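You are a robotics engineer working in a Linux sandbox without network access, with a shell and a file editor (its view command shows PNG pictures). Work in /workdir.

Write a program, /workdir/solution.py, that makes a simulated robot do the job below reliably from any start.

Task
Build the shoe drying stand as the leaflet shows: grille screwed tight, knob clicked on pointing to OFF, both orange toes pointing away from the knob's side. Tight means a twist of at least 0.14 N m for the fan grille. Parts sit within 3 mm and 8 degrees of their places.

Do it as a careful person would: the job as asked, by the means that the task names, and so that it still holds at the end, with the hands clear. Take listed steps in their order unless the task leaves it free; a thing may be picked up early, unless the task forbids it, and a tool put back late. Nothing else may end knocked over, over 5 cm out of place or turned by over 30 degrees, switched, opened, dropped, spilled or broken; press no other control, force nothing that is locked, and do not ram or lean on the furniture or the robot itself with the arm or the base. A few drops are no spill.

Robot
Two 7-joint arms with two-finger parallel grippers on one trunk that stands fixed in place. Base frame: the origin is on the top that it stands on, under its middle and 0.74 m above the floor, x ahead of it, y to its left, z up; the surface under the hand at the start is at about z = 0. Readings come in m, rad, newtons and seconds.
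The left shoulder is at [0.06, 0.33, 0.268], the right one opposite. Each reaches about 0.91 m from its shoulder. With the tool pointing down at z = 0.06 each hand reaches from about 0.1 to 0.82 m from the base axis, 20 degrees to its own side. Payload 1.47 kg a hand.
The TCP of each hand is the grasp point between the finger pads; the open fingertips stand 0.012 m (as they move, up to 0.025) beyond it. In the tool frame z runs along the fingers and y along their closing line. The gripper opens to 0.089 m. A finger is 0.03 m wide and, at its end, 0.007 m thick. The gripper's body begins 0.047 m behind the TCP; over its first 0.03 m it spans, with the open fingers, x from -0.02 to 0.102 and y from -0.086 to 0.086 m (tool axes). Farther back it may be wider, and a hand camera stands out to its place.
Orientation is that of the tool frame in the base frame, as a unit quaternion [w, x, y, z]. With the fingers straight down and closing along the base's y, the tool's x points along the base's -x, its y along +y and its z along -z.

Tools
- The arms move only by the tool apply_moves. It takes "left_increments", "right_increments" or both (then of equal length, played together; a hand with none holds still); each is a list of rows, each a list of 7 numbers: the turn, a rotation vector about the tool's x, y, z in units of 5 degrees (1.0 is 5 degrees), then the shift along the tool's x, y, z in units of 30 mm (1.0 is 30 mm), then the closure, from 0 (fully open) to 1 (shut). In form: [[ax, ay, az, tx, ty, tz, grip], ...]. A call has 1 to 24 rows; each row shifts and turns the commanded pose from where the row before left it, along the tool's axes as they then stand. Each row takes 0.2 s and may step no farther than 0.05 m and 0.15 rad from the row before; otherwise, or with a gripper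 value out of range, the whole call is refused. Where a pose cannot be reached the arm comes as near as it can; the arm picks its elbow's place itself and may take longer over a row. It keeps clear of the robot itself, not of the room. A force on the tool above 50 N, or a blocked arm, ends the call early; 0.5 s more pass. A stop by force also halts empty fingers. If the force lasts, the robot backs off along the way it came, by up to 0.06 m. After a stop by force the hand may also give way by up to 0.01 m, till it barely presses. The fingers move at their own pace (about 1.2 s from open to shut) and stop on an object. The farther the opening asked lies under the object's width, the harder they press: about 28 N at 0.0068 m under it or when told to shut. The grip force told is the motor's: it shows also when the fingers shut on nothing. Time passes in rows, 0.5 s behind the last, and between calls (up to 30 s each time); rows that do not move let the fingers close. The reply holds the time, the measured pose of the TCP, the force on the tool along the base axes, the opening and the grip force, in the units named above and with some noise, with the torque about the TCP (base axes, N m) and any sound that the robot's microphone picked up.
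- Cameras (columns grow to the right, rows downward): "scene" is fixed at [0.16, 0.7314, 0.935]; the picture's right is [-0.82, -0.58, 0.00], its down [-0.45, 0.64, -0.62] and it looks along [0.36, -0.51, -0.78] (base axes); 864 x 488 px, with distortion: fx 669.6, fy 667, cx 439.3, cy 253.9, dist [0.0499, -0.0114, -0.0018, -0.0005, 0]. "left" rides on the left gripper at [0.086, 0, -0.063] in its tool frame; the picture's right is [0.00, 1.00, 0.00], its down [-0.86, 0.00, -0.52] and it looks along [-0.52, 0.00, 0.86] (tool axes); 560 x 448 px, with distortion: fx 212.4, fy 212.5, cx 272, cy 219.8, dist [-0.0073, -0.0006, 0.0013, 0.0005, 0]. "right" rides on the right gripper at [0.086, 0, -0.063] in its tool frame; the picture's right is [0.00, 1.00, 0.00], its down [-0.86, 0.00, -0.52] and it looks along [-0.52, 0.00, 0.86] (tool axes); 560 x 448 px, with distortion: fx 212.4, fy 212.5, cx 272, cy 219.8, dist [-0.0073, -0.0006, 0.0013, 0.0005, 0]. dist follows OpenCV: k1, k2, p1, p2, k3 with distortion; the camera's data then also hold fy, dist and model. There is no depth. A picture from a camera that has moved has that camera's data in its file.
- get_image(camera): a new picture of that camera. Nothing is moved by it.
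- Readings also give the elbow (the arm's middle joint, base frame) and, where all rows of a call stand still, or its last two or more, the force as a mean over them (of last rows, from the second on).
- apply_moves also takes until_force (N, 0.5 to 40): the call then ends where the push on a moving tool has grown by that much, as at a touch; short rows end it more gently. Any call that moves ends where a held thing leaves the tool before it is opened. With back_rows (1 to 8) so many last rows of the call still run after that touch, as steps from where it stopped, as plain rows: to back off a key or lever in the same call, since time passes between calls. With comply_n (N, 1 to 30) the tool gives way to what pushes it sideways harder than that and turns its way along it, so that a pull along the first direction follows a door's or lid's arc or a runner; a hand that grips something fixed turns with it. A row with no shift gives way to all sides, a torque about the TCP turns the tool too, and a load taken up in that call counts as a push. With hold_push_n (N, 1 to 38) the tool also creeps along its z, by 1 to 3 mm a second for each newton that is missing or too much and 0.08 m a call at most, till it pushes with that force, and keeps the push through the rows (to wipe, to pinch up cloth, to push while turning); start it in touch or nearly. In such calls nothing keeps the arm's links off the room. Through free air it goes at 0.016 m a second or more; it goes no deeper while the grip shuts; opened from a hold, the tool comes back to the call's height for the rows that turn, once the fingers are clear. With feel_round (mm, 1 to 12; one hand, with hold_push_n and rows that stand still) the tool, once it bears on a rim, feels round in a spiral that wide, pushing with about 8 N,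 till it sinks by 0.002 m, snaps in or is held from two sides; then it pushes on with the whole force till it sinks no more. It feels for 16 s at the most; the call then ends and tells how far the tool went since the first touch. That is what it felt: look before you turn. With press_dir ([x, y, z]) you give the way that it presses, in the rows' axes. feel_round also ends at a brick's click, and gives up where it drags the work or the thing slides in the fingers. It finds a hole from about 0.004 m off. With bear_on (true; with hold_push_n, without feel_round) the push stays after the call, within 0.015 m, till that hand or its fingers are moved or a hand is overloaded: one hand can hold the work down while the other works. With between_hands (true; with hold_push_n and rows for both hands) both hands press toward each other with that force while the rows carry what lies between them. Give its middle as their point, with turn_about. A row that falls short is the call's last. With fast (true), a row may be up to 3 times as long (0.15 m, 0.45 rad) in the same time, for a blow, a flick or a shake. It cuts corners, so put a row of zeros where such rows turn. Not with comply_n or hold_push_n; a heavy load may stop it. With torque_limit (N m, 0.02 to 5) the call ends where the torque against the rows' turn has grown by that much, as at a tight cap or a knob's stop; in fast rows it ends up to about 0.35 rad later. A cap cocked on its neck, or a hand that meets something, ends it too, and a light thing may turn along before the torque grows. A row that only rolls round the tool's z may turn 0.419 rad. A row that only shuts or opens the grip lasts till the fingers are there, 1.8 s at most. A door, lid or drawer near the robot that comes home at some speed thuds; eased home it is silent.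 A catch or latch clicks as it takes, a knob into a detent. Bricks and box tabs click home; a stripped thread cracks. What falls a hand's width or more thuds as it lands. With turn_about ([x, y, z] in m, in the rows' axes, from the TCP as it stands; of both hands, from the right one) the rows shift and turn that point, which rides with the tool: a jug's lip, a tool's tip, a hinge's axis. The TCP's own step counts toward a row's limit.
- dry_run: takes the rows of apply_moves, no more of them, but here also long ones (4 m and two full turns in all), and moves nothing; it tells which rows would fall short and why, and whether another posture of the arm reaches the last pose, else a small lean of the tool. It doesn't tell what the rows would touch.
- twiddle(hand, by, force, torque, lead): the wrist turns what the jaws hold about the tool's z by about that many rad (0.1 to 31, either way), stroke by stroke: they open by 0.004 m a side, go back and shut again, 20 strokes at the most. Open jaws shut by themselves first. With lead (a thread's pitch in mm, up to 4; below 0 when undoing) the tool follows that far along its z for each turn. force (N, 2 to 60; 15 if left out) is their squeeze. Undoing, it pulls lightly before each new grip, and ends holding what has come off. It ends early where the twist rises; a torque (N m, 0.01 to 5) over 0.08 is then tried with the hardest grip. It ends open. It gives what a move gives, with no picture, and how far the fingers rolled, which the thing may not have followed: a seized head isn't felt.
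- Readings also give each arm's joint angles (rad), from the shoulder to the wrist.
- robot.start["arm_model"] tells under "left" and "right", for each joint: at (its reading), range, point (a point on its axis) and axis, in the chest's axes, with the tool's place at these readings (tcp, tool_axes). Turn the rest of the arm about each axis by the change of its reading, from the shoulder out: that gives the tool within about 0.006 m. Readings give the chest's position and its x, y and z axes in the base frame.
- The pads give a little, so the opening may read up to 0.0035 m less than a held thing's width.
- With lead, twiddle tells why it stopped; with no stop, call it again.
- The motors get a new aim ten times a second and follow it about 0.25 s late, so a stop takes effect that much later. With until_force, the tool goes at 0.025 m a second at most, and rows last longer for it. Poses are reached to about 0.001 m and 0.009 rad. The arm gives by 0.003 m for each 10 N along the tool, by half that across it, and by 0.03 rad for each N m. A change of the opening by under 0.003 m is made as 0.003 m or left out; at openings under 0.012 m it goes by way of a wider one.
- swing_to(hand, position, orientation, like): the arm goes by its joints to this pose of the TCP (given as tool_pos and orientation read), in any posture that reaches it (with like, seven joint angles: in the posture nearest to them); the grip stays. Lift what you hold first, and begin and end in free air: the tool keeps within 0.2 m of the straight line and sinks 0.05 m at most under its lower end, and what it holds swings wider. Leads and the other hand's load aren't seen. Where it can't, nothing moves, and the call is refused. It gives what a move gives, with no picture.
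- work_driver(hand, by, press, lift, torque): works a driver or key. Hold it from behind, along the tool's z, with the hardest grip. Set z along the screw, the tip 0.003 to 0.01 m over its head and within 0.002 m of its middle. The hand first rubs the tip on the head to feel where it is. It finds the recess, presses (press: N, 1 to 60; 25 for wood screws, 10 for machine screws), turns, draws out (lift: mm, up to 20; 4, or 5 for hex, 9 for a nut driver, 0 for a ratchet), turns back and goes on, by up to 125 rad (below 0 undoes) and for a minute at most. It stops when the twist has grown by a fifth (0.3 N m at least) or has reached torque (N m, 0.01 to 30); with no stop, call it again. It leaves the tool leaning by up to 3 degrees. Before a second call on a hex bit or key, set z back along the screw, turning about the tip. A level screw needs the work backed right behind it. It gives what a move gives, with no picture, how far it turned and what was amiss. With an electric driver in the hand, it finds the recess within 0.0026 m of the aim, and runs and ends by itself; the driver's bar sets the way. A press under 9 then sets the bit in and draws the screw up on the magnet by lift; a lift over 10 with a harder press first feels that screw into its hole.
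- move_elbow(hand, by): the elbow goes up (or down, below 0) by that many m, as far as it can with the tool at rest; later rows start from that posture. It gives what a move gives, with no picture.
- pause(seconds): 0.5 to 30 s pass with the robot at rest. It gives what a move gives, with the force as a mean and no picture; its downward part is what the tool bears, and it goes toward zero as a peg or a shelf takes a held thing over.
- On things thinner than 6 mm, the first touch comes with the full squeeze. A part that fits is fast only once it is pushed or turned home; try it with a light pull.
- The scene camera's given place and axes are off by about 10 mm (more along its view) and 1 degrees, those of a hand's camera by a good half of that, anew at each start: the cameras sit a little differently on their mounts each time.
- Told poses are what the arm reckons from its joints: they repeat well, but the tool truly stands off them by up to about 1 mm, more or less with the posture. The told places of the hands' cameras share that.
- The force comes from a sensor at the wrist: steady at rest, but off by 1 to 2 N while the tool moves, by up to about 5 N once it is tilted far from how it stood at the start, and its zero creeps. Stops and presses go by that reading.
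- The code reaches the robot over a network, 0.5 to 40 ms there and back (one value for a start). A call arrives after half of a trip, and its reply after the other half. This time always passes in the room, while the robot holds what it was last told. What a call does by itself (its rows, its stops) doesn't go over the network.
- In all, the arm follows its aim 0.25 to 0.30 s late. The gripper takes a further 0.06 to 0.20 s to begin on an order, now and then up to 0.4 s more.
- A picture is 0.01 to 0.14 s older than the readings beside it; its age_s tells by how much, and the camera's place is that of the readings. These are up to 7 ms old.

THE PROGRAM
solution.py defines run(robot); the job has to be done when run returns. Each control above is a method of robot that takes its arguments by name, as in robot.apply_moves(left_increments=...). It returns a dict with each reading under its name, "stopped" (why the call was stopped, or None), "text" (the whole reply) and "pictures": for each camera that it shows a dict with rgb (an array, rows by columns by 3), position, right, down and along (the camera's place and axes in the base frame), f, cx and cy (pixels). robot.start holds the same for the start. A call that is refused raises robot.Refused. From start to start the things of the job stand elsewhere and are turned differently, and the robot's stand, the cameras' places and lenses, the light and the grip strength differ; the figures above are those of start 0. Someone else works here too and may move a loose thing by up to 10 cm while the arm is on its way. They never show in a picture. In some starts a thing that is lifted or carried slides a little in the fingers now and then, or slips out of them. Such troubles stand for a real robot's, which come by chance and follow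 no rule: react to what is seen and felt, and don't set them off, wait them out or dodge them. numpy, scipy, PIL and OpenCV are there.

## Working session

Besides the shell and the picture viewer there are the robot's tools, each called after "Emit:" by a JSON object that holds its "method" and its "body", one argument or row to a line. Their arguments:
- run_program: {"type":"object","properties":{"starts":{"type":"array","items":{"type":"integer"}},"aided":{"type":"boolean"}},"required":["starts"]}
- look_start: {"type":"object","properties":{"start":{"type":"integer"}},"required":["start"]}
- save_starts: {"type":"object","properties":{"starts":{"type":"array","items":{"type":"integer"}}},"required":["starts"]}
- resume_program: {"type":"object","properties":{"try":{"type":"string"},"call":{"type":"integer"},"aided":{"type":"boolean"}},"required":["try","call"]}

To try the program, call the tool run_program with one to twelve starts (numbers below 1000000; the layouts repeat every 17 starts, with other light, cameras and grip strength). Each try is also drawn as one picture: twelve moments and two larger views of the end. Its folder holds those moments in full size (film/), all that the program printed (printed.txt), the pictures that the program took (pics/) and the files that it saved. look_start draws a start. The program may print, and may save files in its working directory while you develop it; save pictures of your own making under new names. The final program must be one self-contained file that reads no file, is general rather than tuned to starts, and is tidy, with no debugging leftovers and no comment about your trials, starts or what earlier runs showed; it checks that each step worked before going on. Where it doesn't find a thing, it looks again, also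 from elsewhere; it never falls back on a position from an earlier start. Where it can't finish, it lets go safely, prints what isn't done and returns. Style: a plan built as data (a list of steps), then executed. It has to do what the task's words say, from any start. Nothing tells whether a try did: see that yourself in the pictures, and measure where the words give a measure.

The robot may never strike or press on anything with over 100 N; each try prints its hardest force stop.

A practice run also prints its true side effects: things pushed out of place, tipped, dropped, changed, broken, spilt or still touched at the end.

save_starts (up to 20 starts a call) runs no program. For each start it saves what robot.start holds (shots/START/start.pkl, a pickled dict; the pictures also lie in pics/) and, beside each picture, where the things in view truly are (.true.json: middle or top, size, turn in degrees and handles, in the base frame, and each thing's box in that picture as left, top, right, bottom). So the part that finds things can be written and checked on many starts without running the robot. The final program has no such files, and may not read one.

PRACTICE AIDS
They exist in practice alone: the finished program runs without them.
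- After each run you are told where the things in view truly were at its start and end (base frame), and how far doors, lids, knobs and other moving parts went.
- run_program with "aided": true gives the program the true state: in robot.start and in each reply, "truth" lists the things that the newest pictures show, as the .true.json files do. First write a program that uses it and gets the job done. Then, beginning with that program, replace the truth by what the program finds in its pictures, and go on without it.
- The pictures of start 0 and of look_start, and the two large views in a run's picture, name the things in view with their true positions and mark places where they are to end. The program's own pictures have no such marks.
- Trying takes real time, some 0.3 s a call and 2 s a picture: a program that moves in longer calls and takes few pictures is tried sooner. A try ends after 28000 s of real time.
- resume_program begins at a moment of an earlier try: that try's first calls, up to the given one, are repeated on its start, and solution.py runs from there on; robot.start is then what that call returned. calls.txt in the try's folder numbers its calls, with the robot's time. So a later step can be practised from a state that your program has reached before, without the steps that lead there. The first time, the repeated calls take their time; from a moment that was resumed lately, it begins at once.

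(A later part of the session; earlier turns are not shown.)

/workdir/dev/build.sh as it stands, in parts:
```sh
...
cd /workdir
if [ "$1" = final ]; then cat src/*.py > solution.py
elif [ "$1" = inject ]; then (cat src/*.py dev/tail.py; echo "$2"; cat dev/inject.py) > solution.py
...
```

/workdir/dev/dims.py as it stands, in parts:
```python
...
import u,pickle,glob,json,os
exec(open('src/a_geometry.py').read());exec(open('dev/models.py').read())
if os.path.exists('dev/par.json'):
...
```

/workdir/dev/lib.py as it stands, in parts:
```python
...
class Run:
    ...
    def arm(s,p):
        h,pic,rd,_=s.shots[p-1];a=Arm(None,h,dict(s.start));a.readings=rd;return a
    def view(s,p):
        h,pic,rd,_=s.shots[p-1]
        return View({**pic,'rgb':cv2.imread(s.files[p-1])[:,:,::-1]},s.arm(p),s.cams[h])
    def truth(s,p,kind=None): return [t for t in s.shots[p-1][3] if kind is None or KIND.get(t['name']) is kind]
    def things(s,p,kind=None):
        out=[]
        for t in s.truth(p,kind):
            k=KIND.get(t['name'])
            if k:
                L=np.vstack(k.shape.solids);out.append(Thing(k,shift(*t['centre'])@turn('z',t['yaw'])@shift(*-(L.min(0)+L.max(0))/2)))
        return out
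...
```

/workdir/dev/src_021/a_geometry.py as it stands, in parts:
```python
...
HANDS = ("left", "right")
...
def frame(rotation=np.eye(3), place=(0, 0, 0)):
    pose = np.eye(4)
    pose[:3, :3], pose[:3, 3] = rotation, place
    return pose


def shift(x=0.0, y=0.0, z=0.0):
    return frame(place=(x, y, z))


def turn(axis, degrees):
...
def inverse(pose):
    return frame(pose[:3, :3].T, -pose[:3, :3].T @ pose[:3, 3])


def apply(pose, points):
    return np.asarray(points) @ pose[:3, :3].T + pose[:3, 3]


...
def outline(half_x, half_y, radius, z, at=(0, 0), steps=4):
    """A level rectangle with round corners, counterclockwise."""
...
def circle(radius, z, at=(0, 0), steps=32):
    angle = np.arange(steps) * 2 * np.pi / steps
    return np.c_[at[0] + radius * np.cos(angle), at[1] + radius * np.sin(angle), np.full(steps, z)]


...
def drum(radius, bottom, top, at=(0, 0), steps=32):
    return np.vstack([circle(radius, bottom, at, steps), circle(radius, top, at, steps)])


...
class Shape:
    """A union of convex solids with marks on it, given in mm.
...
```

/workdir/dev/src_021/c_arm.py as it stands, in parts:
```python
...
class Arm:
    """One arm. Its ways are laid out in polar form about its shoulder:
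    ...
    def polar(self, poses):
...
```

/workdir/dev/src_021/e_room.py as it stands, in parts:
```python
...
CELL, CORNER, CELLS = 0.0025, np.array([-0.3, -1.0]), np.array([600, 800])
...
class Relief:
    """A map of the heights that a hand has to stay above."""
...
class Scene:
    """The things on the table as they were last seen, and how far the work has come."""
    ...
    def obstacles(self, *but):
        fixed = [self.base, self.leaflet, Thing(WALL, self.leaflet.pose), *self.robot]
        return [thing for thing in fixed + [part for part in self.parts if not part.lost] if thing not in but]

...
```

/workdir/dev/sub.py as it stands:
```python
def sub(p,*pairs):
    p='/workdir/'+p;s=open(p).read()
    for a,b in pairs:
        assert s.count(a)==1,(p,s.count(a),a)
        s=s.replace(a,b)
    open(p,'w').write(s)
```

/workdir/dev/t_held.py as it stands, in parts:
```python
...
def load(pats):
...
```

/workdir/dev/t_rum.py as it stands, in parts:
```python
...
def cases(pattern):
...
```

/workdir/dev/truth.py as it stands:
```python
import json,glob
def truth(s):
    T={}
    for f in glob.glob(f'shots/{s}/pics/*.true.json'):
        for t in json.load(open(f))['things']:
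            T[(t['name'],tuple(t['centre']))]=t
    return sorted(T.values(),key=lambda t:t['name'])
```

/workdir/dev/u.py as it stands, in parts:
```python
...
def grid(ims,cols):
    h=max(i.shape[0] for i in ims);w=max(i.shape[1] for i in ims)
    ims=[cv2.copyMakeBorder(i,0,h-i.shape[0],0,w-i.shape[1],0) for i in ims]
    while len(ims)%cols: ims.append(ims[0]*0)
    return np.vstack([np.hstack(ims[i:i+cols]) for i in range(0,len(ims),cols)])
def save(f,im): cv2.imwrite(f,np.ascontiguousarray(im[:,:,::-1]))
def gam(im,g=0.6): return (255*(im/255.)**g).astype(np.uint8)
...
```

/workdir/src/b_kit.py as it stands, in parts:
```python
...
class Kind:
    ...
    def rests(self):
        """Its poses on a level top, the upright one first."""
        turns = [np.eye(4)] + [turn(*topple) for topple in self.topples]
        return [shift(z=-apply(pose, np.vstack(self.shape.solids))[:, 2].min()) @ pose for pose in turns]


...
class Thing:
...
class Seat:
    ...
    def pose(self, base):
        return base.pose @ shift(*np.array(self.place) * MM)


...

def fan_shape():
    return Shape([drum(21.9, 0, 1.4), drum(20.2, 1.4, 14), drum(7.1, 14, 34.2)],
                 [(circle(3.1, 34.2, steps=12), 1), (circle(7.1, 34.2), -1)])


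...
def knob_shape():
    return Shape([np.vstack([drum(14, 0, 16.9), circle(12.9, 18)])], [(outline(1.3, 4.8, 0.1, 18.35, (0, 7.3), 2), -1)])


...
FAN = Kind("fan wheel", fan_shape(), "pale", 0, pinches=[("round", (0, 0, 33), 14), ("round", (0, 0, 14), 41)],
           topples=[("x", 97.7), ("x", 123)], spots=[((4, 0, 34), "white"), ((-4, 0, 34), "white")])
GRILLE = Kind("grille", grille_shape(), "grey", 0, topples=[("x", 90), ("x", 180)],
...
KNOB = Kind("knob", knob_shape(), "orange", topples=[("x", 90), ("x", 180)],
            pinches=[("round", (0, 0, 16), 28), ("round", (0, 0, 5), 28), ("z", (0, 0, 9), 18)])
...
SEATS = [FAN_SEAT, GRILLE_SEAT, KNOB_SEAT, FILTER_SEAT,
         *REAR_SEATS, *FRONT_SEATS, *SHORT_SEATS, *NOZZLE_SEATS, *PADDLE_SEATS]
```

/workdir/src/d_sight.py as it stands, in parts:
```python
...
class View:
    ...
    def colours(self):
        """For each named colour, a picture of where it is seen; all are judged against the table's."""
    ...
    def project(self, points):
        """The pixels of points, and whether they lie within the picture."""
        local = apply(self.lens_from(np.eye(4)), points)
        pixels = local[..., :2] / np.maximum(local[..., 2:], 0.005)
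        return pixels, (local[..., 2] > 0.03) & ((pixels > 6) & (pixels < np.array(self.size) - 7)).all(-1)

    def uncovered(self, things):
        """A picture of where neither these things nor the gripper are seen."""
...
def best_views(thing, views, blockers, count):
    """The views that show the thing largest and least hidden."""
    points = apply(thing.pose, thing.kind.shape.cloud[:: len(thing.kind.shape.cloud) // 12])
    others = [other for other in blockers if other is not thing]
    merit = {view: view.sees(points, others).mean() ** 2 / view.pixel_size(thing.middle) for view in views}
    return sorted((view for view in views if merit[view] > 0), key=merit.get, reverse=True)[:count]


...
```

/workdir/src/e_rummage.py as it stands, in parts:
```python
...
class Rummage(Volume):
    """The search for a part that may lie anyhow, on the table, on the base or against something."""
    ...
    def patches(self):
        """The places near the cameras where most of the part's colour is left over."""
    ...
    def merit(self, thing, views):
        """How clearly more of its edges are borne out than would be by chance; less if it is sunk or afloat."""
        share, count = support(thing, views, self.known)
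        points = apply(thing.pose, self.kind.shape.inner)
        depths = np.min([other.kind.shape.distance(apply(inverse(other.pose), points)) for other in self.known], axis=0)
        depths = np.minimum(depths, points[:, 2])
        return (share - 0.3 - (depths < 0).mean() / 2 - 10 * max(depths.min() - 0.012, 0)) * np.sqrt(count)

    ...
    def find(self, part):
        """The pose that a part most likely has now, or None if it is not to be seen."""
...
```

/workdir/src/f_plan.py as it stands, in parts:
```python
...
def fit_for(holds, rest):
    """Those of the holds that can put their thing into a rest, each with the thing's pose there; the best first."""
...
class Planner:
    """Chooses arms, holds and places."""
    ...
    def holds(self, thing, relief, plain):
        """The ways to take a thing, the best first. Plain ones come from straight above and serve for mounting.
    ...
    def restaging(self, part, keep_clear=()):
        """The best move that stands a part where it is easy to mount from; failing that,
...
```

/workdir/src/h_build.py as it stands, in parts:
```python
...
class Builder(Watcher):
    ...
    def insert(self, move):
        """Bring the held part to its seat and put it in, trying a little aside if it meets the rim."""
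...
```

```bash
cd /workdir && python - <<'EOF'
import sys;sys.path.insert(0,'dev')
from sub import sub
sub('src/a_geometry.py',("    return frame(pose[:3, :3].T, -pose[:3, :3].T @ pose[:3, 3])","    return np.linalg.inv(pose)"))
EOF
sed -n 11,36p runs/023_start1/trace.txt | cut -c1-170; echo ...; sed -n 56,84p runs/023_start1/trace.txt | cut -c1-170;  sed -n 196,222p runs/023_start1/trace.txt | cut -c1-170
```

```text
### DROP fan wheel at [-0.029 -0.1    0.166]
!!! TROUBLE #71 p20 injected
LOOK AT [ 0.47 -0.02  0.17]
   U0 found fan wheel in base [-0.057 -0.113  0.017] tilt 0 sup 0.55 err=[-0.1  0.   0.1] yaw=0 tilt=0
TAKE #81 t=127.8 fan wheel right [  0.52  40.47   0.05  -0.     0.   -40.47] cost 0.5
    held p26 w=0.0135 err=[-1.2 -0.2  0.1] yaw=0 tilt=0 grip [ 0.   0.4 47.6]
  INSERT fan wheel [ 0.55 30.38  0.1   0.11  0.02 12.28] home z=0.0996
    regauge p27 sup=0.47  err=[-0.6 -1.3  0.6] yaw=0 tilt=0
    #98 r {'until_force': 6} z=0.1002 F=[-0.1, -0.3, 0.6] M=[0.03, -0.02, 0.01] w=0.0133 force
    #99 r {'hold_push_n': 14, 'comply_n': 2} z=0.0995 F=[0.5, -0.5, 12.7] M=[-0.01, 0.12, 0.07] w=0.0133
    gauge fan wheel p28 1.1 sup=0.87 err=[-0.  -0.5  1.2] yaw=0 tilt=0
TAKE #103 t=165.3 grille left [  0.35 -10.66   0.03  -0.    -0.    70.66] cost 0.0
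    held p30 w=0.0593 err=[0.5 0.2 0.1] yaw=0 tilt=0 grip [-0.1  0.2 27.8]
  INSERT grille [  0.61 -39.1    0.1    0.15  -0.2    3.81] home z=0.0988
    regauge p31 sup=0.52  err=[ 0.4 -1.   0.2] yaw=0 tilt=0
      refit base p31 n1 0.26/188 err=[-0.9 -0.1 -0. ] yaw=-0.0 tilt=0
      refit base p31 n1 0.26/188 err=[-0.9 -0.1 -0. ] yaw=-0.0 tilt=0
!!! TROUBLE #119 p31 the base is not where it was
  SETDOWN [  0.36 -29.72   0.03   0.13  -0.22  -4.15]
    regauge p32 sup=0.46  err=[ 0.8 -0.8  0.3] yaw=0 tilt=0
    #125 l {'until_force': 3} z=0.028 F=[-0.3, 0.4, 0.2] M=[-0.04, -0.05, 0.01] w=0.0593 force
!!! TROUBLE #128 p33 the base is not where it was
LOOK AT [ 0.56 -0.05  0.04]
  SWING left [-1.587, -0.614, 1.271, 1.613, 0.585, 1.712, -0.541]
     -> [0.131, -0.045, 0.042, 1.655, 0.003, 1.534, -0.079] [  0.46 -10.05   0.38  -0.12   0.11  -4.42]
   U1 found base in base [-0.     0.     0.039] tilt 0 sup 0.77 err=[-0.3 -0.2 -0. ] yaw=-0.4 tilt=0
...
### DROP knob at [ 0.168 -0.035  0.149]
!!! TROUBLE #192 p46 injected
LOOK AT [ 0.52 -0.22  0.15]
   U2 found knob in base [ 0.181 -0.097  0.014] tilt 90 sup 0.70 err=[-0.4 -1.1  0. ] yaw=-10.3 tilt=86
TAKE #202 t=387.1 knob right [ 0.41 12.98  0.04 -9.26  3.79 67.75] cost 3.6
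  SWING right [1.763, 0.319, -1.829, 1.648, 0.312, 1.58, 1.843]
     -> [0.211, -0.044, -0.035, 1.655, -0.003, 1.534, 2.1] [   0.46   10.      0.38   -0.05    0.1  -120.2 ]
    held p51 w=0.0276 err=[-0.4 -1.2  0. ] yaw=-11.2 tilt=86 grip [17.3  0.  20.9]
  SETDOWN [ 0.4  61.88  0.04  0.33  9.99 -1.88]
    regauge p52 sup=0.82 SLID [ 0.9  0.   0.4  0.1 -4.4  3.1] err=[-0.6 -2.   0.3] yaw=-13.0 tilt=86
    #221 r {'until_force': 3} z=0.0381 F=[0.3, -0.1, 0.4] M=[0.01, 0.05, 0.01] w=0.0276 force
LOOK AT [0.25 0.03 0.01]
   U3 found knob in base [-0.073 -0.315  0.014] tilt 90 sup 0.77 err=[-0.4 -0.7  0. ] yaw=-11.0 tilt=86
TAKE #235 t=463.9 knob left [  0.37 -59.84   0.03  25.48  15.83 -58.14] cost 1.0
    held p57 w=0.0268 err=[-0.8 -0.9  0. ] yaw=-11.0 tilt=86 grip [-10.6  -0.   28.4]
  SETDOWN [  0.37 -57.5    0.02 -53.22 -27.7  -62.5 ]
    regauge p58 sup=0.45  err=[0.4 0.4 1.7] yaw=65.9 tilt=176
    #251 l {'until_force': 3} z=0.0259 F=[0.9, 0.7, 0.1] M=[-0.06, 0.03, -0.04] w=0.0265 force
LOOK AT [0.25 0.   0.01]
   U4 found knob in base [-0.046 -0.315  0.009] tilt 0 sup 0.70 err=[-0.1 -0.   0. ] yaw=69.1 tilt=180
TAKE #262 t=523.1 knob right [ 0.38 60.1   0.03 -0.   -0.   44.9 ] cost 0.0
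    held p64 w=0.026 err=[ 0.5 -1.8  0. ] yaw=69.2 tilt=180 grip [-0.8  0.2 31.2]
  INSERT knob [ 0.5  24.39  0.08  0.32  0.05 15.96] home z=0.0832
    regauge p65 sup=0.56 SLID [ 0.8 -0.  -0.5 -0.1 -2.1 -7.6] err=[-0.5 -1.7  0.5] yaw=76.2 tilt=180
    #281 r {'until_force': 6} z=0.0963 F=[-0.2, 0.0, 0.3] M=[-0.01, -0.03, 0.01] w=0.026 force
    #282 r {'hold_push_n': 12, 'comply_n': 2} z=0.0963 F=[-1.6, -0.3, 12.5] M=[-0.07, 0.06, 0.01] w=0.026
    #284 r {'hold_push_n': 14, 'feel_round': 4} z=0.0958 F=[-1.6, 1.7, 7.9] M=[0.05, 0.08, 0.01] w=0.026 the right went: [0.0, 0.0006, -0.0003]
    #288 r {'until_force': 6} z=0.0957 F=[0.0, 0.0, 0.3] M=[-0.01, 0.02, 0.0] w=0.026 force
    #289 r {'hold_push_n': 12, 'comply_n': 2} z=0.0957 F=[-1.5, -0.7, 12.6] M=[0.0, 0.05, 0.0] w=0.026
### DROP knob at [ 0.016 -0.115  0.149]
!!! TROUBLE #593 p84 injected
LOOK AT [ 0.45 -0.07  0.15]
   U5 found knob in base [ 0.006 -0.15   0.009] tilt 0 sup 0.83 err=[-0.5 -0.6  0. ] yaw=0.5 tilt=0
TAKE #603 t=1447.8 knob right [ 0.45 37.66  0.03 -0.   -0.   52.34] cost 0.5
    held p90 w=0.0276 err=[ 0.1 -1.4  0. ] yaw=2.8 tilt=0 grip [-0.   0.4 30.9]
  INSERT knob [   0.5    24.3     0.08   -0.33   -0.39 -111.23] home z=0.0829
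    regauge p91 sup=0.73  err=[-0.4  0.2  0.3] yaw=2.6 tilt=0
    #621 r {'until_force': 6} z=0.095 F=[-1.0, -0.3, 0.3] M=[0.02, -0.06, 0.0] w=0.0276 force
    #622 r {'hold_push_n': 12, 'comply_n': 2} z=0.0842 F=[-1.3, -0.4, 8.3] M=[0.0, -0.08, 0.0] w=0.0276
    #624 r {'hold_push_n': 14, 'comply_n': 2} z=0.0842 F=[-1.4, 0.0, 13.9] M=[-0.07, -0.05, 0.0] w=0.0276
    gauge knob p92 1.7 sup=0.79 err=[-0.1  0.3 -0.3] yaw=0.1 tilt=0
  PRESS knob
    #636 r {'until_force': 4} z=0.0957 F=[-0.5, 0.0, 1.2] M=[0.0, -0.05, 0.01] w=0.0 force
    #637 r {'hold_push_n': 22, 'comply_n': 4} z=0.0953 F=[-4.0, -1.2, 22.7] M=[-0.1, 0.08, 0.0] w=0.0
    #638 r {'hold_push_n': 30, 'comply_n': 4} z=0.0952 F=[-3.5, -0.9, 30.7] M=[-0.1, 0.1, 0.0] w=0.0
    #639 r {'hold_push_n': 38, 'comply_n': 4} z=0.094 F=[-2.6, -1.6, 37.6] M=[-0.1, 0.03, 0.01] w=0.0 heard: snap
    gauge knob p94 0.6 sup=0.84 err=[-1.   0.4  0.6] yaw=0.2 tilt=0
TAKE #642 t=1520.0 filter left [  0.58 -14.63   0.05  -0.    -0.    71.08] cost 0.0
    held p96 w=0.012 err=[ 0.4 -1.4 -0. ] yaw=-0.5 tilt=1 grip [-0.1  0.3 52.1]
  INSERT filter [  0.56 -33.47   0.1    0.13  -0.22  32.1 ] home z=0.1041
    regauge p97 sup=0.80  err=[-0.8 -1.2 -0.2] yaw=0.3 tilt=0
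    #661 l {'until_force': 6} z=0.1168 F=[-0.1, 0.2, 0.0] M=[-0.07, 0.05, -0.02] w=0.012 force
    #662 l {'hold_push_n': 14, 'comply_n': 2} z=0.1041 F=[-3.0, 1.9, 14.8] M=[-0.01, -0.05, 0.01] w=0.012
    gauge filter p98 1.6 sup=0.70 err=[ 1.  -0.8  1.6] yaw=-0.6 tilt=0
TAKE #666 t=1556.7 long duct left [ 0.55  3.6   0.08 -0.   -0.   25.91] cost 0.0
    held p100 w=0.0341 err=[ 0.9 -0.2  0.4] yaw=0.1 tilt=0 grip [ 0.1  0.1 82.7]
```

```bash
cd /workdir && sed -n '/### DROP/,$p' runs/023_start3/trace.txt | cut -c1-170 | head -60
```

```text
### DROP fan wheel at [-0.196 -0.05   0.165]
!!! TROUBLE #53 p16 injected
LOOK AT [0.44 0.25 0.16]
   U0 found fan wheel in base [-0.264 -0.054  0.016] tilt 131 sup 0.62 err=[ 0.2  1.  -0.5] yaw=0 tilt=127
NUDGE #63 fan wheel left [ 0.38 -2.31  0.08 -0.    0.   -0.  ] [0.08 0.  ]
    #70 l {'until_force': 4} z=0.0668 F=[0.2, 0.3, 0.6] M=[-0.07, 0.02, 0.01] w=0.0 force
LOOK AT [0.51 0.31 0.02]
  SWING left [-1.283, -0.237, 1.281, 1.655, 0.23, 1.557, -0.175]
     -> [0.143, -0.049, 0.03, 1.662, 0.003, 1.529, 0.01] [  0.46 -10.02   0.38  -0.11  -0.01   0.73]
      refit grille p25 n4 0.33/1402 err=[-2.4 -5.   0.1] yaw=0 tilt=0
   U1 found fan wheel in base [-0.263 -0.033  0.02 ] tilt 92 sup 0.56 err=[-0.7  1.8 -1.3] yaw=0 tilt=90
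NUDGE #86 fan wheel left [ 0.4  -2.36  0.07 -0.    0.   -0.  ] [0.08 0.  ]
      refit grille p26 n1 0.30/449 err=[-2.  -5.3  0.1] yaw=0 tilt=0
    #93 l {'until_force': 4} z=0.0657 F=[-0.3, 0.3, 0.4] M=[-0.02, 0.01, 0.0] w=0.0 force
LOOK AT [0.54 0.31 0.02]
      refit grille p30 n4 0.32/1362 err=[-2.6 -4.8  0.1] yaw=0 tilt=0
   U2 found fan wheel in base [-0.239  0.     0.017] tilt 0 sup 0.59 err=[-0.8  0.3  0.1] yaw=0 tilt=0
TAKE #106 t=202.7 fan wheel left [ 0.43 -5.43  0.05 -0.    0.   -9.57] cost 0.0
      refit base p31 n1 0.18/53 err=[ 0.3  0.6 -0. ] yaw=0.5 tilt=0
      refit base p31 n1 0.18/53 err=[ 0.3  0.6 -0. ] yaw=0.5 tilt=0
!!! TROUBLE #112 p31 the base is not where it was
LOOK AT [0.49 0.05 0.04]
      refit grille p35 n3 0.23/404 err=[-1.7 -2.6  0.1] yaw=0 tilt=0
   U3 found base in base [0.    0.    0.039] tilt 0 sup 0.67 err=[ 0.1  0.5 -0. ] yaw=-0.1 tilt=0
TAKE #121 t=228.8 fan wheel left [ 0.43 -5.47  0.05  0.   -0.   95.47] cost 0.6
      refit grille p36 n1 0.23/687 err=[-3.1 -4.7  0.1] yaw=0 tilt=0
    held p37 w=0.014 err=[ 1.  -0.6  0.1] yaw=0 tilt=0 grip [-0.6  0.1 47.7]
  INSERT fan wheel [  0.49 -35.02   0.1   -0.23  -0.28  24.64] home z=0.0997
    #133 l {} z=0.1655 F=[-0.1, 0.2, 0.1] M=[-0.03, -0.01, 0.0] w=0.022 heard: thud
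### DROP fan wheel at [-0.192  0.005  0.166]
!!! TROUBLE #134 p37 injected
LOOK AT [0.5  0.24 0.17]
      refit grille p41 n4 0.33/1250 err=[-2.4 -4.4  0.1] yaw=0 tilt=0
   U4 still lost fan wheel
SURVEY
  SWING left [-1.304, 0.482, 1.852, 1.637, -0.466, 1.635, -1.721]
     -> [0.155, -0.047, 0.019, 1.656, 0.0, 1.531, -2.094] [   0.46  -10.02    0.38    0.07   -0.09 -119.92]
LOOK AT [0.12 0.27 0.  ]
  SWING right [-0.993, 0.969, 2.051, 1.574, -0.915, 1.957, -1.412]
     -> [-0.086, -0.045, 0.251, 1.653, 0.014, 1.536, -2.103] [  0.46  10.03   0.38   0.13   0.19 119.92]
   U5 still lost fan wheel
LOOK AT [ 0.12 -0.29  0.  ]
   U6 still lost fan wheel
LOOK AT [ 0.45 -0.02  0.  ]
   U7 still lost fan wheel
LOOK AT [0.08 0.   0.  ]
  SWING right [-1.576, 0.171, 1.88, 1.649, -0.169, 1.545, -1.962]
     -> [0.173, -0.051, 0.003, 1.662, 0.0, 1.529, -2.096] [  0.46   9.98   0.38   0.03  -0.16 120.11]
!!! TROUBLE #224 p68 no free way for the left arm
!!! TROUBLE #225 p69 no free way for the left arm
!!! TROUBLE #226 p70 no free way for the left arm
   U8 found fan wheel in base [-0.234 -0.431  0.025] tilt 88 sup 0.75 err=[-421.3   57.1    8.6] yaw=0 tilt=127
!!! TROUBLE #227 p71 there is no way to take the fan wheel
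!!! TROUBLE #227 p71 there is no way to take the fan wheel
!!! TROUBLE #227 p71 there is no way to take the fan wheel
!!! TROUBLE #227 p71 there is no way to take the fan wheel
!!! TROUBLE #227 p71 there is no way to take the fan wheel
!!! TROUBLE #227 p71 there is no way to take the fan wheel
!!! TROUBLE #227 p71 there is no way to take the fan wheel
!!! TROUBLE #227 p71 there is no way to take the fan wheel
```

```bash
cd /workdir && cat > dev/t4.py <<'EOF'
import sys;sys.path.insert(0,'/workdir/dev')
from lib import *
R=Run('023_start1');ims=[]
for p in [47,48,49,50,53,54,55,56,59,60,61,62]:
    v=R.view(p);T=R.truth(p,KNOB)
    if T:
        c=v.project(np.array(T[0]['centre']))[0];r=22;x0,y0=np.clip(c.astype(int)-r,0,np.array(v.size)-2*r)
        ims.append(cv2.resize(u.gam(v.rgb[y0:y0+2*r,x0:x0+2*r],.8),None,fx=6,fy=6,interpolation=cv2.INTER_CUBIC))
R=Run('023_start3')
for p in [38,39,40,41]:
    v=R.view(p);T=R.truth(p,FAN)
    if T:
        c=v.project(np.array(T[0]['centre']))[0];r=44;x0,y0=np.clip(c.astype(int)-r,0,np.array(v.size)-2*r)
        ims.append(cv2.resize(u.gam(v.rgb[y0:y0+2*r,x0:x0+2*r],.8),None,fx=3,fy=3,interpolation=cv2.INTER_CUBIC));print(T)
u.save('/tmp/a.png',u.grid(ims,4))
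EOF
python dev/t4.py; cat dev/u.py | head -30
```

```text
[{'name': 'fan wheel', 'centre': [0.481, 0.228, 0.016], 'size': [0.042, 0.042, 0.034], 'yaw': -92.0, 'tilt': 127, 'foot_top_z': [-0.015, 0.047]}]
[{'name': 'fan wheel', 'centre': [0.481, 0.228, 0.016], 'size': [0.042, 0.042, 0.034], 'yaw': -92.0, 'tilt': 127, 'foot_top_z': [-0.015, 0.047]}]
[{'name': 'fan wheel', 'centre': [0.481, 0.228, 0.016], 'size': [0.042, 0.042, 0.034], 'yaw': -92.0, 'tilt': 127, 'foot_top_z': [-0.015, 0.047]}]
[{'name': 'fan wheel', 'centre': [0.481, 0.228, 0.016], 'size': [0.042, 0.042, 0.034], 'yaw': -92.0, 'tilt': 127, 'foot_top_z': [-0.015, 0.047]}]
import numpy as np,cv2,pickle,json,glob
def grid(ims,cols):
    h=max(i.shape[0] for i in ims);w=max(i.shape[1] for i in ims)
    ims=[cv2.copyMakeBorder(i,0,h-i.shape[0],0,w-i.shape[1],0) for i in ims]
    while len(ims)%cols: ims.append(ims[0]*0)
    return np.vstack([np.hstack(ims[i:i+cols]) for i in range(0,len(ims),cols)])
def save(f,im): cv2.imwrite(f,np.ascontiguousarray(im[:,:,::-1]))
def gam(im,g=0.6): return (255*(im/255.)**g).astype(np.uint8)
from scipy.spatial.transform import Rotation as Rot
def loadpic(f):
    d=json.load(open(f[:-4]+'.json'));d['rgb']=cv2.imread(f)[:,:,::-1].copy();return d
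def SE(R=np.eye(3),p=(0,0,0)):
    T=np.eye(4);T[:3,:3]=R;T[:3,3]=p;return T
def tw(x): return SE(Rot.from_rotvec(x[3:6]).as_matrix(),x[:3])
def camT(p): return SE(Rot.from_matrix(np.array([p['right'],p['down'],p['along']]).T).as_matrix(),p['position'])
def KK(p): return np.array([[p['f'],0,p['cx']],[0,p['fy'],p['cy']],[0,0,1.]]),np.array(p['dist'],float)
def proj(p,T,X):
    Xc=(X-T[:3,3])@T[:3,:3];K,d=KK(p)
    return cv2.projectPoints(Xc.reshape(-1,3),np.zeros(3),np.zeros(3),K,d)[0].reshape(X.shape[:-1]+(2,))
def rect(p,T,F,xr,yr,res):
    x,y=np.meshgrid(np.arange(xr[0],xr[1]+res/2,res),np.arange(yr[1],yr[0]-res/2,-res))
    X=np.stack([x,y,0*x],-1)@F[:3,:3].T+F[:3,3]
    uv=proj(p,T,X).astype(np.float32)
    return cv2.remap(p['rgb'],uv[...,0],uv[...,1],cv2.INTER_CUBIC)
```

View /tmp/a.png

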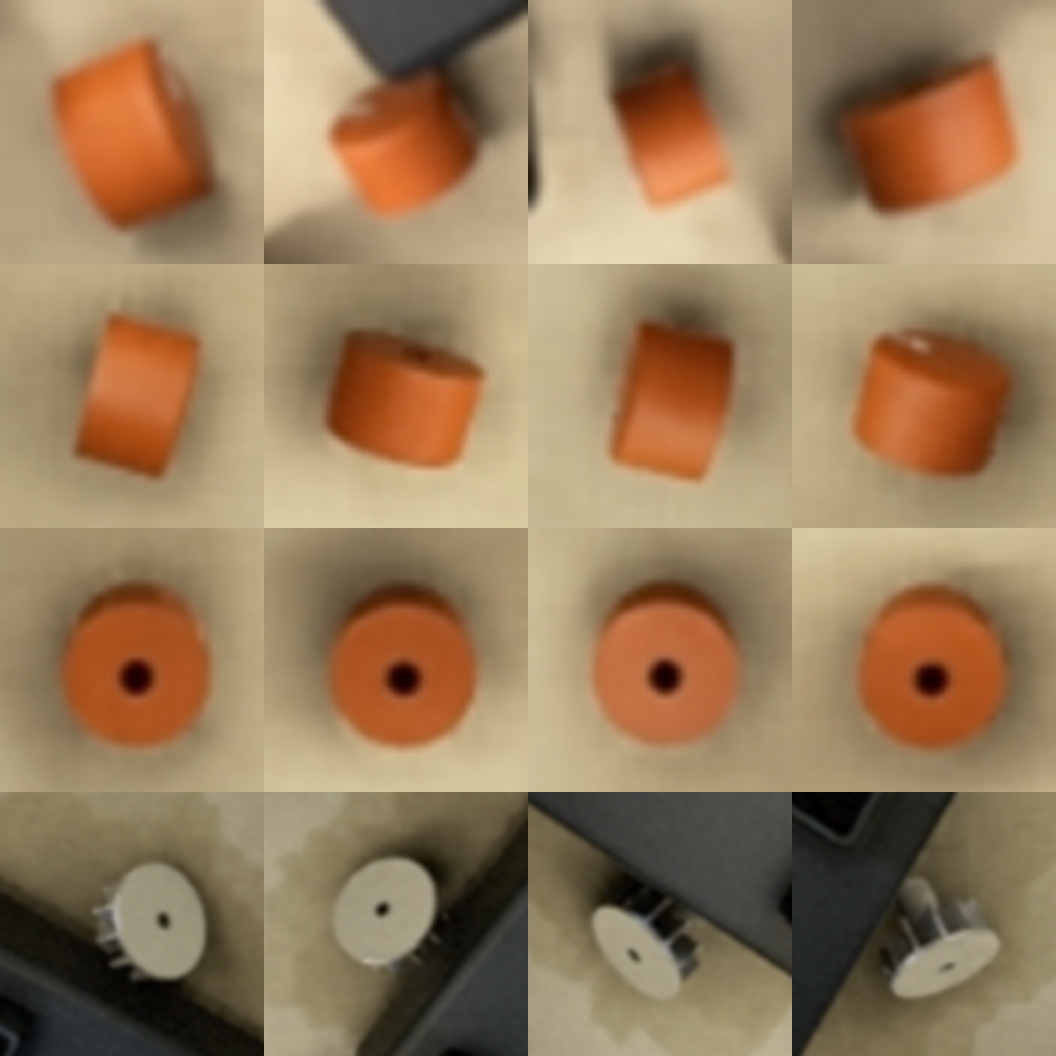

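```bash
cd /workdir && cat dev/replay.py; cat dev/rum.sh; cat dev/t.py | head -40
```

```text
"""replay(run, upto_pic, hook): run that try's program on its recorded replies"""
import sys,glob,pickle,os,cv2,numpy as np
class Done(BaseException): pass
class Fake:
    class Refused(Exception): pass
    def __init__(s,d,upto):
        s.d=d;s.start,s.L=pickle.load(open(d+'/rec.pkl','rb'));s.i=0;s.p=0;s.upto=upto
        s.files=[f for f in sorted(glob.glob(d+'/pics/*.png'),key=lambda f:int(f.split('/')[-1].split('_')[0])) if not f.split('/')[-1].startswith('000')]
    def __getattr__(s,name):
        def call(**kw):
            if s.p>=s.upto: raise Done
            n,k,r=s.L[s.i];s.i+=1;assert n==name,(s.i,n,name)
            if isinstance(r,str): raise s.Refused(r)
            if n=='get_image':
                r=dict(r);c=k['camera'];r['pictures']={c:{**r['pictures'][c],'rgb':cv2.imread(s.files[s.p])[:,:,::-1]}};s.p+=1
            return r
        return call
def replay(run,upto,hook=None):
    d=glob.glob(f'/workdir/runs/{run}')[0];G={};exec(open(d+'/solution.py').read(),G);f=Fake(d,upto);G['_rec']=G['_Rec'](f)
    if hook: hook(G,f)
    os.chdir('/tmp')
    try: G['_run'](G['_rec'])
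    except Done: pass
    os.chdir('/workdir');return G,G['_B'][0]
cd /workdir; (timeout 570 python dev/t_rum.py "$1" "j%2==0 and ${2:-1}" > /tmp/r0.txt 2>&1 & timeout 570 python dev/t_rum.py "$1" "j%2==1 and ${2:-1}" > /tmp/r1.txt 2>&1; wait); sort -n /tmp/r0.txt /tmp/r1.txt | cut -c1-190
import sys;sys.path.insert(0,'dev')
from lib import *
# base review on hover pictures: true pose, and poses shifted as if the base had been moved
rng=np.random.default_rng(0)
class W(Watcher):
    def __init__(s,R):
        s.scene=Scene([]);s.vouched=set();s.hold=None
import re
miss=tot=fa=n=0
for run in ('021_start5','021_start9','021_start11','021_start12','021_start15'):
    R=Run(run);tr=open(R.d+'/trace.txt').read().split('\n');ps=[int(re.search(r' p(\d+)',tr[i+1]).group(1)) for i,l in enumerate(tr) if 'INSERT' in l and 'regauge' in tr[i+1]]
    for p in ps[:9]:
        v=R.view(p);T=R.things(p);b=[t for t in T if t.kind is BASE][0];out=[]
        for d in [(0,0),(.06,0),(-.06,0),(.035,0),(-.09,0),(0,.06),(.04,.04)]:
            w=W(R);sc=w.scene;sc.move(sc.base,b.pose@shift(*d));sc.parts=[]
            for t in T:
                if t.kind is not BASE:
                    seat=[s for s in SEATS if s.kind is t.kind and np.linalg.norm((s.pose(b)-t.pose)[:3,3])<.008]
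                    if seat: t=Thing(t.kind,seat[0].pose(sc.base));sc.seated[seat[0]]=t;sc.fastened.add(seat[0])
                    sc.parts.append(t)
            t0=time.time();w.review([sc.base],[v]);out.append(int(sc.base.lost))
        fa+=out[0];n+=1;miss+=6-sum(out[1:]);tot+=6
        if out!=[0]+[1]*6: print(run,p,out)
print('false alarms',fa,n,'missed',miss,tot,time.time()-t0)
```

```bash
cd /workdir && cat dev/t_rum.py
```

```text
exec(open('/workdir/dev/lib.py').read())
NAME={v:k for k,v in KIND.items()}
def cases(pattern):
    for d in sorted(glob.glob(f'/workdir/runs/{pattern}/updates.pkl')):
        R=Run(d.split('/')[-2]);seen=[]
        for n,U in enumerate(pickle.load(open(d,'rb'))):
            if len(U['pics'])!=4: continue
            T={}
            for p in U['pics']:
                for t in R.truth(p):
                    if t['name'] in KIND: T[t['name'],tuple(np.round(t['centre'],2))]=t
            T=list(T.values());tcp=R.arm(U['pics'][0]).pose[:3,3]
            kinds=[BASE,LEAFLET]+[k for k,c in PARTS.items() for _ in range(c)]
            for i,(name,pose,lost) in enumerate(U['before']):
                if not lost or i<2: continue
                k=kinds[i];known=[Thing(kinds[j],p) for j,(_,p,l) in enumerate(U['before']) if j!=i and not l]
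                c=[t for t in T if KIND[t['name']] is k and not any(o.kind is k and np.linalg.norm(o.middle-t['centre'])<.02 for o in known)]
                if not c: continue
                t=min(c,key=lambda t:np.linalg.norm(t['centre'][:2]-tcp[:2]));dist=np.linalg.norm(t['centre'][:2]-tcp[:2]);key=(name,tuple(np.round(t['centre'],2)),round(dist,1))
                if dist>.35 or key in seen: continue
                seen.append(key);yield R,n,U,k,known,c,t,dist
if __name__=='__main__':
  for j,(R,n,U,k,known,c,t,dist) in enumerate(cases(sys.argv[1])):
    if len(sys.argv)>2 and not eval(sys.argv[2]): continue
    V=[R.view(p) for p in U['pics']];t0=time.time();res=[]
    class S:
        table=np.unpackbits(U['table']).reshape(CELLS);base=known[0]
        def known(s,*b): return [x for x in known if x not in b]
    Q=Rummage(k,V,S())
    for place in Q.patches():
        F=sorted(Q.explain(place),key=lambda f:-f[0])
        if not F: continue
        me,f=F[0];L=np.vstack(k.shape.solids);m=apply(f.pose,(L.min(0)+L.max(0))/2)
        tt=min(c,key=lambda t:np.linalg.norm(m-t['centre']))
        res.append(f"{me:.1f} e={np.linalg.norm(m-tt['centre'])*1000:.0f} t={np.degrees(np.arccos(np.clip(f.pose[2,2],-1,1))):.0f}/{tt.get('tilt')}")
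        if me>5: break
    print(j,R.d[-11:],f'U{n}',k.name,f"z={t['centre'][2]} d={dist:.2f} {time.time()-t0:.0f}s |",' | '.join(res),flush=True)
```

```bash
cd /workdir && python - <<'EOF'
import sys;sys.path.insert(0,'dev')
from sub import sub
sub('src/b_kit.py',) if 0 else None
import glob
f=[x for x in glob.glob('src/*.py') if 'def fan_shape' in open(x).read()][0]
sub(f,("""                 [(circle(3.1, 34.2, steps=12), 1), (circle(7.1, 34.2), -1)])""",
"""                 [(circle(3.1, 34.2, steps=12), 1), (circle(7.1, 34.2), -1), *[bore(3.1)] * 3])"""),
("""    return Shape([np.vstack([drum(14, 0, 16.9), circle(12.9, 18)])], [(outline(1.3, 4.8, 0.1, 18.35, (0, 7.3), 2), -1)])""",
"""    pointer = outline(1.3, 4.8, 0.1, 18.35, (0, 7.3), 2), -1
    return Shape([np.vstack([drum(14, 0, 16.9), circle(12.9, 18)])], [pointer, *[bore(3.3)] * 3])"""),
("def fan_shape():",'''def bore(radius):
    """A dark hole in the underside. It is all that tells the two ends of some parts apart, so it counts thrice."""
    return [(circle(radius, 0, steps=12)[::-1], 1)] * 3


def fan_shape():'''))
s=open(f).read().replace("*[bore(3.1)] * 3","*bore(3.1)").replace("*[bore(3.3)] * 3","*bore(3.3)");open(f,'w').write(s)
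EOF
cat > dev/t_find.py <<'EOF'
"""Rummage.find on recorded updates:  t_find.py PATTERN [filter]"""
exec(open('/workdir/dev/t_rum.py').read().split("if __name__")[0])
for j,(R,n,U,k,known,c,t,dist) in enumerate(cases(sys.argv[1])):
    if len(sys.argv)>2 and not eval(sys.argv[2]): continue
    V=[R.view(p) for p in U['pics']];t0=time.time()
    class S:
        table=np.unpackbits(U['table']).reshape(CELLS);base=known[0]
        def known(s,*b): return [x for x in known if x not in b]
    Q=Rummage(k,V,S());before=[Thing(k,p) for nm,p,l in U['before'] if l and nm==k.name][0]
    pose=Q.find(before);res='NOT FOUND'
    if pose is not None:
        L=np.vstack(k.shape.solids);m=apply(pose,(L.min(0)+L.max(0))/2);tt=min(c,key=lambda t:np.linalg.norm(m-t['centre']));f=Thing(k,pose)
        res=f"merit {Q.merit(f,best_views(f,V,known,4)):.1f} e={np.linalg.norm(m-tt['centre'])*1000:.0f} t={np.degrees(np.arccos(np.clip(pose[2,2],-1,1))):.0f}/{tt.get('tilt')} axis {pose[:3,2]} yaw {tt['yaw']}"
    print(j,R.d[-11:],f'U{n}',k.name,f"z={t['centre'][2]} d={dist:.2f} {time.time()-t0:.0f}s |",res,flush=True)
EOF
(python dev/t_find.py "02*" "k is KNOB" > /tmp/r0.txt 2>&1 & python dev/t_find.py "02*" "k is FAN" > /tmp/r1.txt 2>&1; wait); cat /tmp/r0.txt /tmp/r1.txt
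```

```text
28 /022_start4 U0 knob z=0.014 d=0.02 30s | merit 4.1 e=0 t=90/86 axis [ 0.82 -0.57  0.  ] yaw 53.0
29 /022_start4 U1 knob z=0.014 d=0.00 22s | merit 4.9 e=1 t=90/86 axis [ 0.87 -0.49  0.  ] yaw -121.0
30 /022_start4 U2 knob z=0.009 d=0.00 26s | merit 8.3 e=0 t=180/180 axis [-0.  0. -1.] yaw -100.0
31 /022_start4 U3 knob z=0.014 d=0.00 26s | merit 4.8 e=0 t=90/86 axis [-0.87  0.5   0.  ] yaw -119.0
32 /022_start4 U4 knob z=0.009 d=0.00 28s | merit 7.0 e=0 t=0/0 axis [0. 0. 1.] yaw -11.0
42 /023_start1 U2 knob z=0.014 d=0.06 28s | merit 4.5 e=1 t=90/86 axis [0.18 0.98 0.  ] yaw 1.0
43 /023_start1 U3 knob z=0.014 d=0.00 26s | merit 5.9 e=1 t=90/86 axis [-0.47 -0.88  0.  ] yaw -17.0
44 /023_start1 U4 knob z=0.009 d=0.00 18s | merit 9.5 e=0 t=180/180 axis [-0. -0. -1.] yaw -96.0
45 /023_start1 U5 knob z=0.009 d=0.04 28s | merit 7.4 e=1 t=0/0 axis [0. 0. 1.] yaw 85.0
56 /023_start2 U7 knob z=0.061 d=0.00 27s | merit 7.4 e=0 t=0/0 axis [0. 0. 1.] yaw -164.0
89 /023_start7 U4 knob z=0.061 d=0.04 29s | merit 6.4 e=0 t=0/0 axis [0. 0. 1.] yaw 109.0
90 /023_start7 U5 knob z=0.009 d=0.07 28s | merit 7.0 e=1 t=0/0 axis [0. 0. 1.] yaw 122.0
0 020_start11 U0 fan wheel z=0.069 d=0.04 18s | merit 3.2 e=1 t=0/0 axis [0. 0. 1.] yaw -110.0
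1 020_start12 U0 fan wheel z=0.026 d=0.06 16s | merit 3.3 e=2 t=32/36 axis [-0.25 -0.46  0.85] yaw -10.0
2 020_start12 U2 fan wheel z=0.026 d=0.02 14s | NOT FOUND
3 020_start12 U5 fan wheel z=0.026 d=0.25 14s | NOT FOUND
9 020_start13 U1 fan wheel z=0.017 d=0.13 5s | merit 6.0 e=1 t=0/0 axis [0. 0. 1.] yaw 70.0
22 /022_start3 U0 fan wheel z=0.027 d=0.07 16s | merit 4.4 e=1 t=46/47 axis [0.   0.71 0.7 ] yaw -112.0
23 /022_start3 U1 fan wheel z=0.017 d=0.00 5s | merit 5.8 e=1 t=0/0 axis [0. 0. 1.] yaw -79.0
24 /022_start3 U2 fan wheel z=0.021 d=0.31 15s | NOT FOUND
25 /022_start3 U3 fan wheel z=0.021 d=0.13 16s | NOT FOUND
26 /022_start3 U6 fan wheel z=0.021 d=0.01 18s | merit 2.4 e=2 t=98/90 axis [ 0.5   0.86 -0.13] yaw -33.0
27 /022_start3 U8 fan wheel z=0.021 d=0.21 13s | NOT FOUND
41 /023_start1 U0 fan wheel z=0.017 d=0.03 18s | merit 4.6 e=0 t=0/0 axis [0. 0. 1.] yaw 74.0
59 /023_start3 U0 fan wheel z=0.016 d=0.07 6s | merit 6.6 e=1 t=127/127 axis [-0.2   0.78 -0.6 ] yaw 81.0
60 /023_start3 U1 fan wheel z=0.021 d=0.06 14s | merit 4.1 e=3 t=92/90 axis [-0.62  0.78 -0.04] yaw 38.0
61 /023_start3 U2 fan wheel z=0.017 d=0.05 4s | merit 5.4 e=1 t=0/0 axis [0. 0. 1.] yaw 52.0
62 /023_start3 U4 fan wheel z=0.016 d=0.02 8s | NOT FOUND
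63 /023_start3 U5 fan wheel z=0.016 d=0.24 13s | NOT FOUND
78 /023_start6 U0 fan wheel z=0.069 d=0.03 15s | merit 3.8 e=1 t=0/0 axis [0. 0. 1.] yaw 42.0
88 /023_start7 U3 fan wheel z=0.017 d=0.34 16s | merit 3.1 e=347 t=139/0 axis [-0.12  0.64 -0.76] yaw 13.0
```

```bash
cd /workdir && python - <<'EOF'
import sys;sys.path.insert(0,'dev')
from sub import sub
import glob
f=[x for x in glob.glob('src/*.py') if 'def fan_shape' in open(x).read()][0]
sub(f,('topples=[("x", 97.7), ("x", 123)]','topples=[("x", 90), ("x", 127)]'))
EOF
cat > dev/t5.py <<'EOF'
import sys;sys.path.insert(0,'/workdir/dev')
from lib import *
def state(run,n):
    R=Run(run);U=pickle.load(open(R.d+'/updates.pkl','rb'))[n];arms=[Arm(None,h,dict(R.start)) for h in HANDS];sc=Scene(arms)
    for t,(p,l) in zip(sc.things,U['after']): t.pose,t.lost=p,l
    sc.seated={SEATS[i]:sc.things[j] for i,j in U['seated']};sc.table=np.unpackbits(U['table']).reshape(CELLS);return R,U,sc,Planner(arms,sc)
if __name__=='__main__':
  R,U,sc,P=state('023_start1',3);print([t.pose[:3,2] for t in sc.parts if t.kind is KNOB])
  for n in (0,1):
    R,U,sc,P=state('023_start3',n);part=[t for t in sc.parts if t.kind is FAN][0];relief=Relief(sc.obstacles(part))
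    H=P.holds(part,relief,False);print(n,part.pose[:3,2],len(H),[len(fit_for(H,r)) for r in FAN.rests]);m=P.restaging(part);print(m and (m.hold.arm.polar(m.hold.tool),m.hold.width,m.goal[2,2]))
    for r in FAN.rests[1:]:
        for yaw in (0,180):
            th=Thing(FAN,shift(.35,.2)@turn('z',yaw+70)@r);H=P.holds(th,Relief([]),False);print('  free',round(r[2,2],2),len(H),[len(fit_for(H,r)) for r in FAN.rests],sorted({round(h.width*1e3) for h in H}))
  R,U,sc,P=state('023_start3',4);V=[R.view(p) for p in U['pics']];Q=Rummage(FAN,V,sc);print(Q.patches())
  c=np.array([.481,.228,.016]);ims=[]
  for v in V:
    q=v.project(c)[0];r=44;x0,y0=np.clip(q.astype(int)-r,0,np.array(v.size)-2*r);sl=np.s_[y0:y0+2*r,x0:x0+2*r]
    ims+=[cv2.resize(np.dstack([v.colours['pale'][sl]*255,v.uncovered(sc.known())[sl]*128,v.colours['black'][sl]*255]),None,fx=3,fy=3,interpolation=0)]
    rel=np.log((v.rgb[int(q[1])-4,int(q[0])]+4)/(v.camera.table_colour+4));print(rel,v.camera.table_colour)
  u.save('/tmp/a.png',u.grid(ims,4))
EOF
python dev/t5.py
```

```text
[array([-0.47, -0.88,  0.  ])]
0 [-0.19  0.73 -0.66] 4 [0, 0, 4]
None
  free 0.0 83 [13, 83, 45] [14, 41]
  free 0.0 83 [9, 83, 57] [14, 41]
  free -0.6 74 [0, 55, 72] [41]
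  free -0.6 74 [0, 46, 72] [41]
1 [-0.62  0.78 -0.04] 10 [0, 10, 6]
(array([  0.4 ,  -3.43,   0.04,  22.28,  20.09, 132.04]), 0.041, np.float64(6.123233995736766e-17))
  free 0.0 83 [13, 83, 45] [14, 41]
  free 0.0 83 [9, 83, 57] [14, 41]
  free -0.6 74 [0, 55, 72] [41]
  free -0.6 74 [0, 46, 72] [41]
[array([0.15, 0.29, 0.  ]), array([0.15, 0.34, 0.  ]), array([0.2 , 0.16, 0.  ]), array([0.24, 0.11, 0.  ])]
[0.   0.02 0.05] [139.66 129.6   99.95]
[0.05 0.07 0.1 ] [139.66 129.6   99.95]
[-2.16 -2.13 -2.28] [139.66 129.6   99.95]
[-1.22 -1.21 -1.11] [139.66 129.6   99.95]
```

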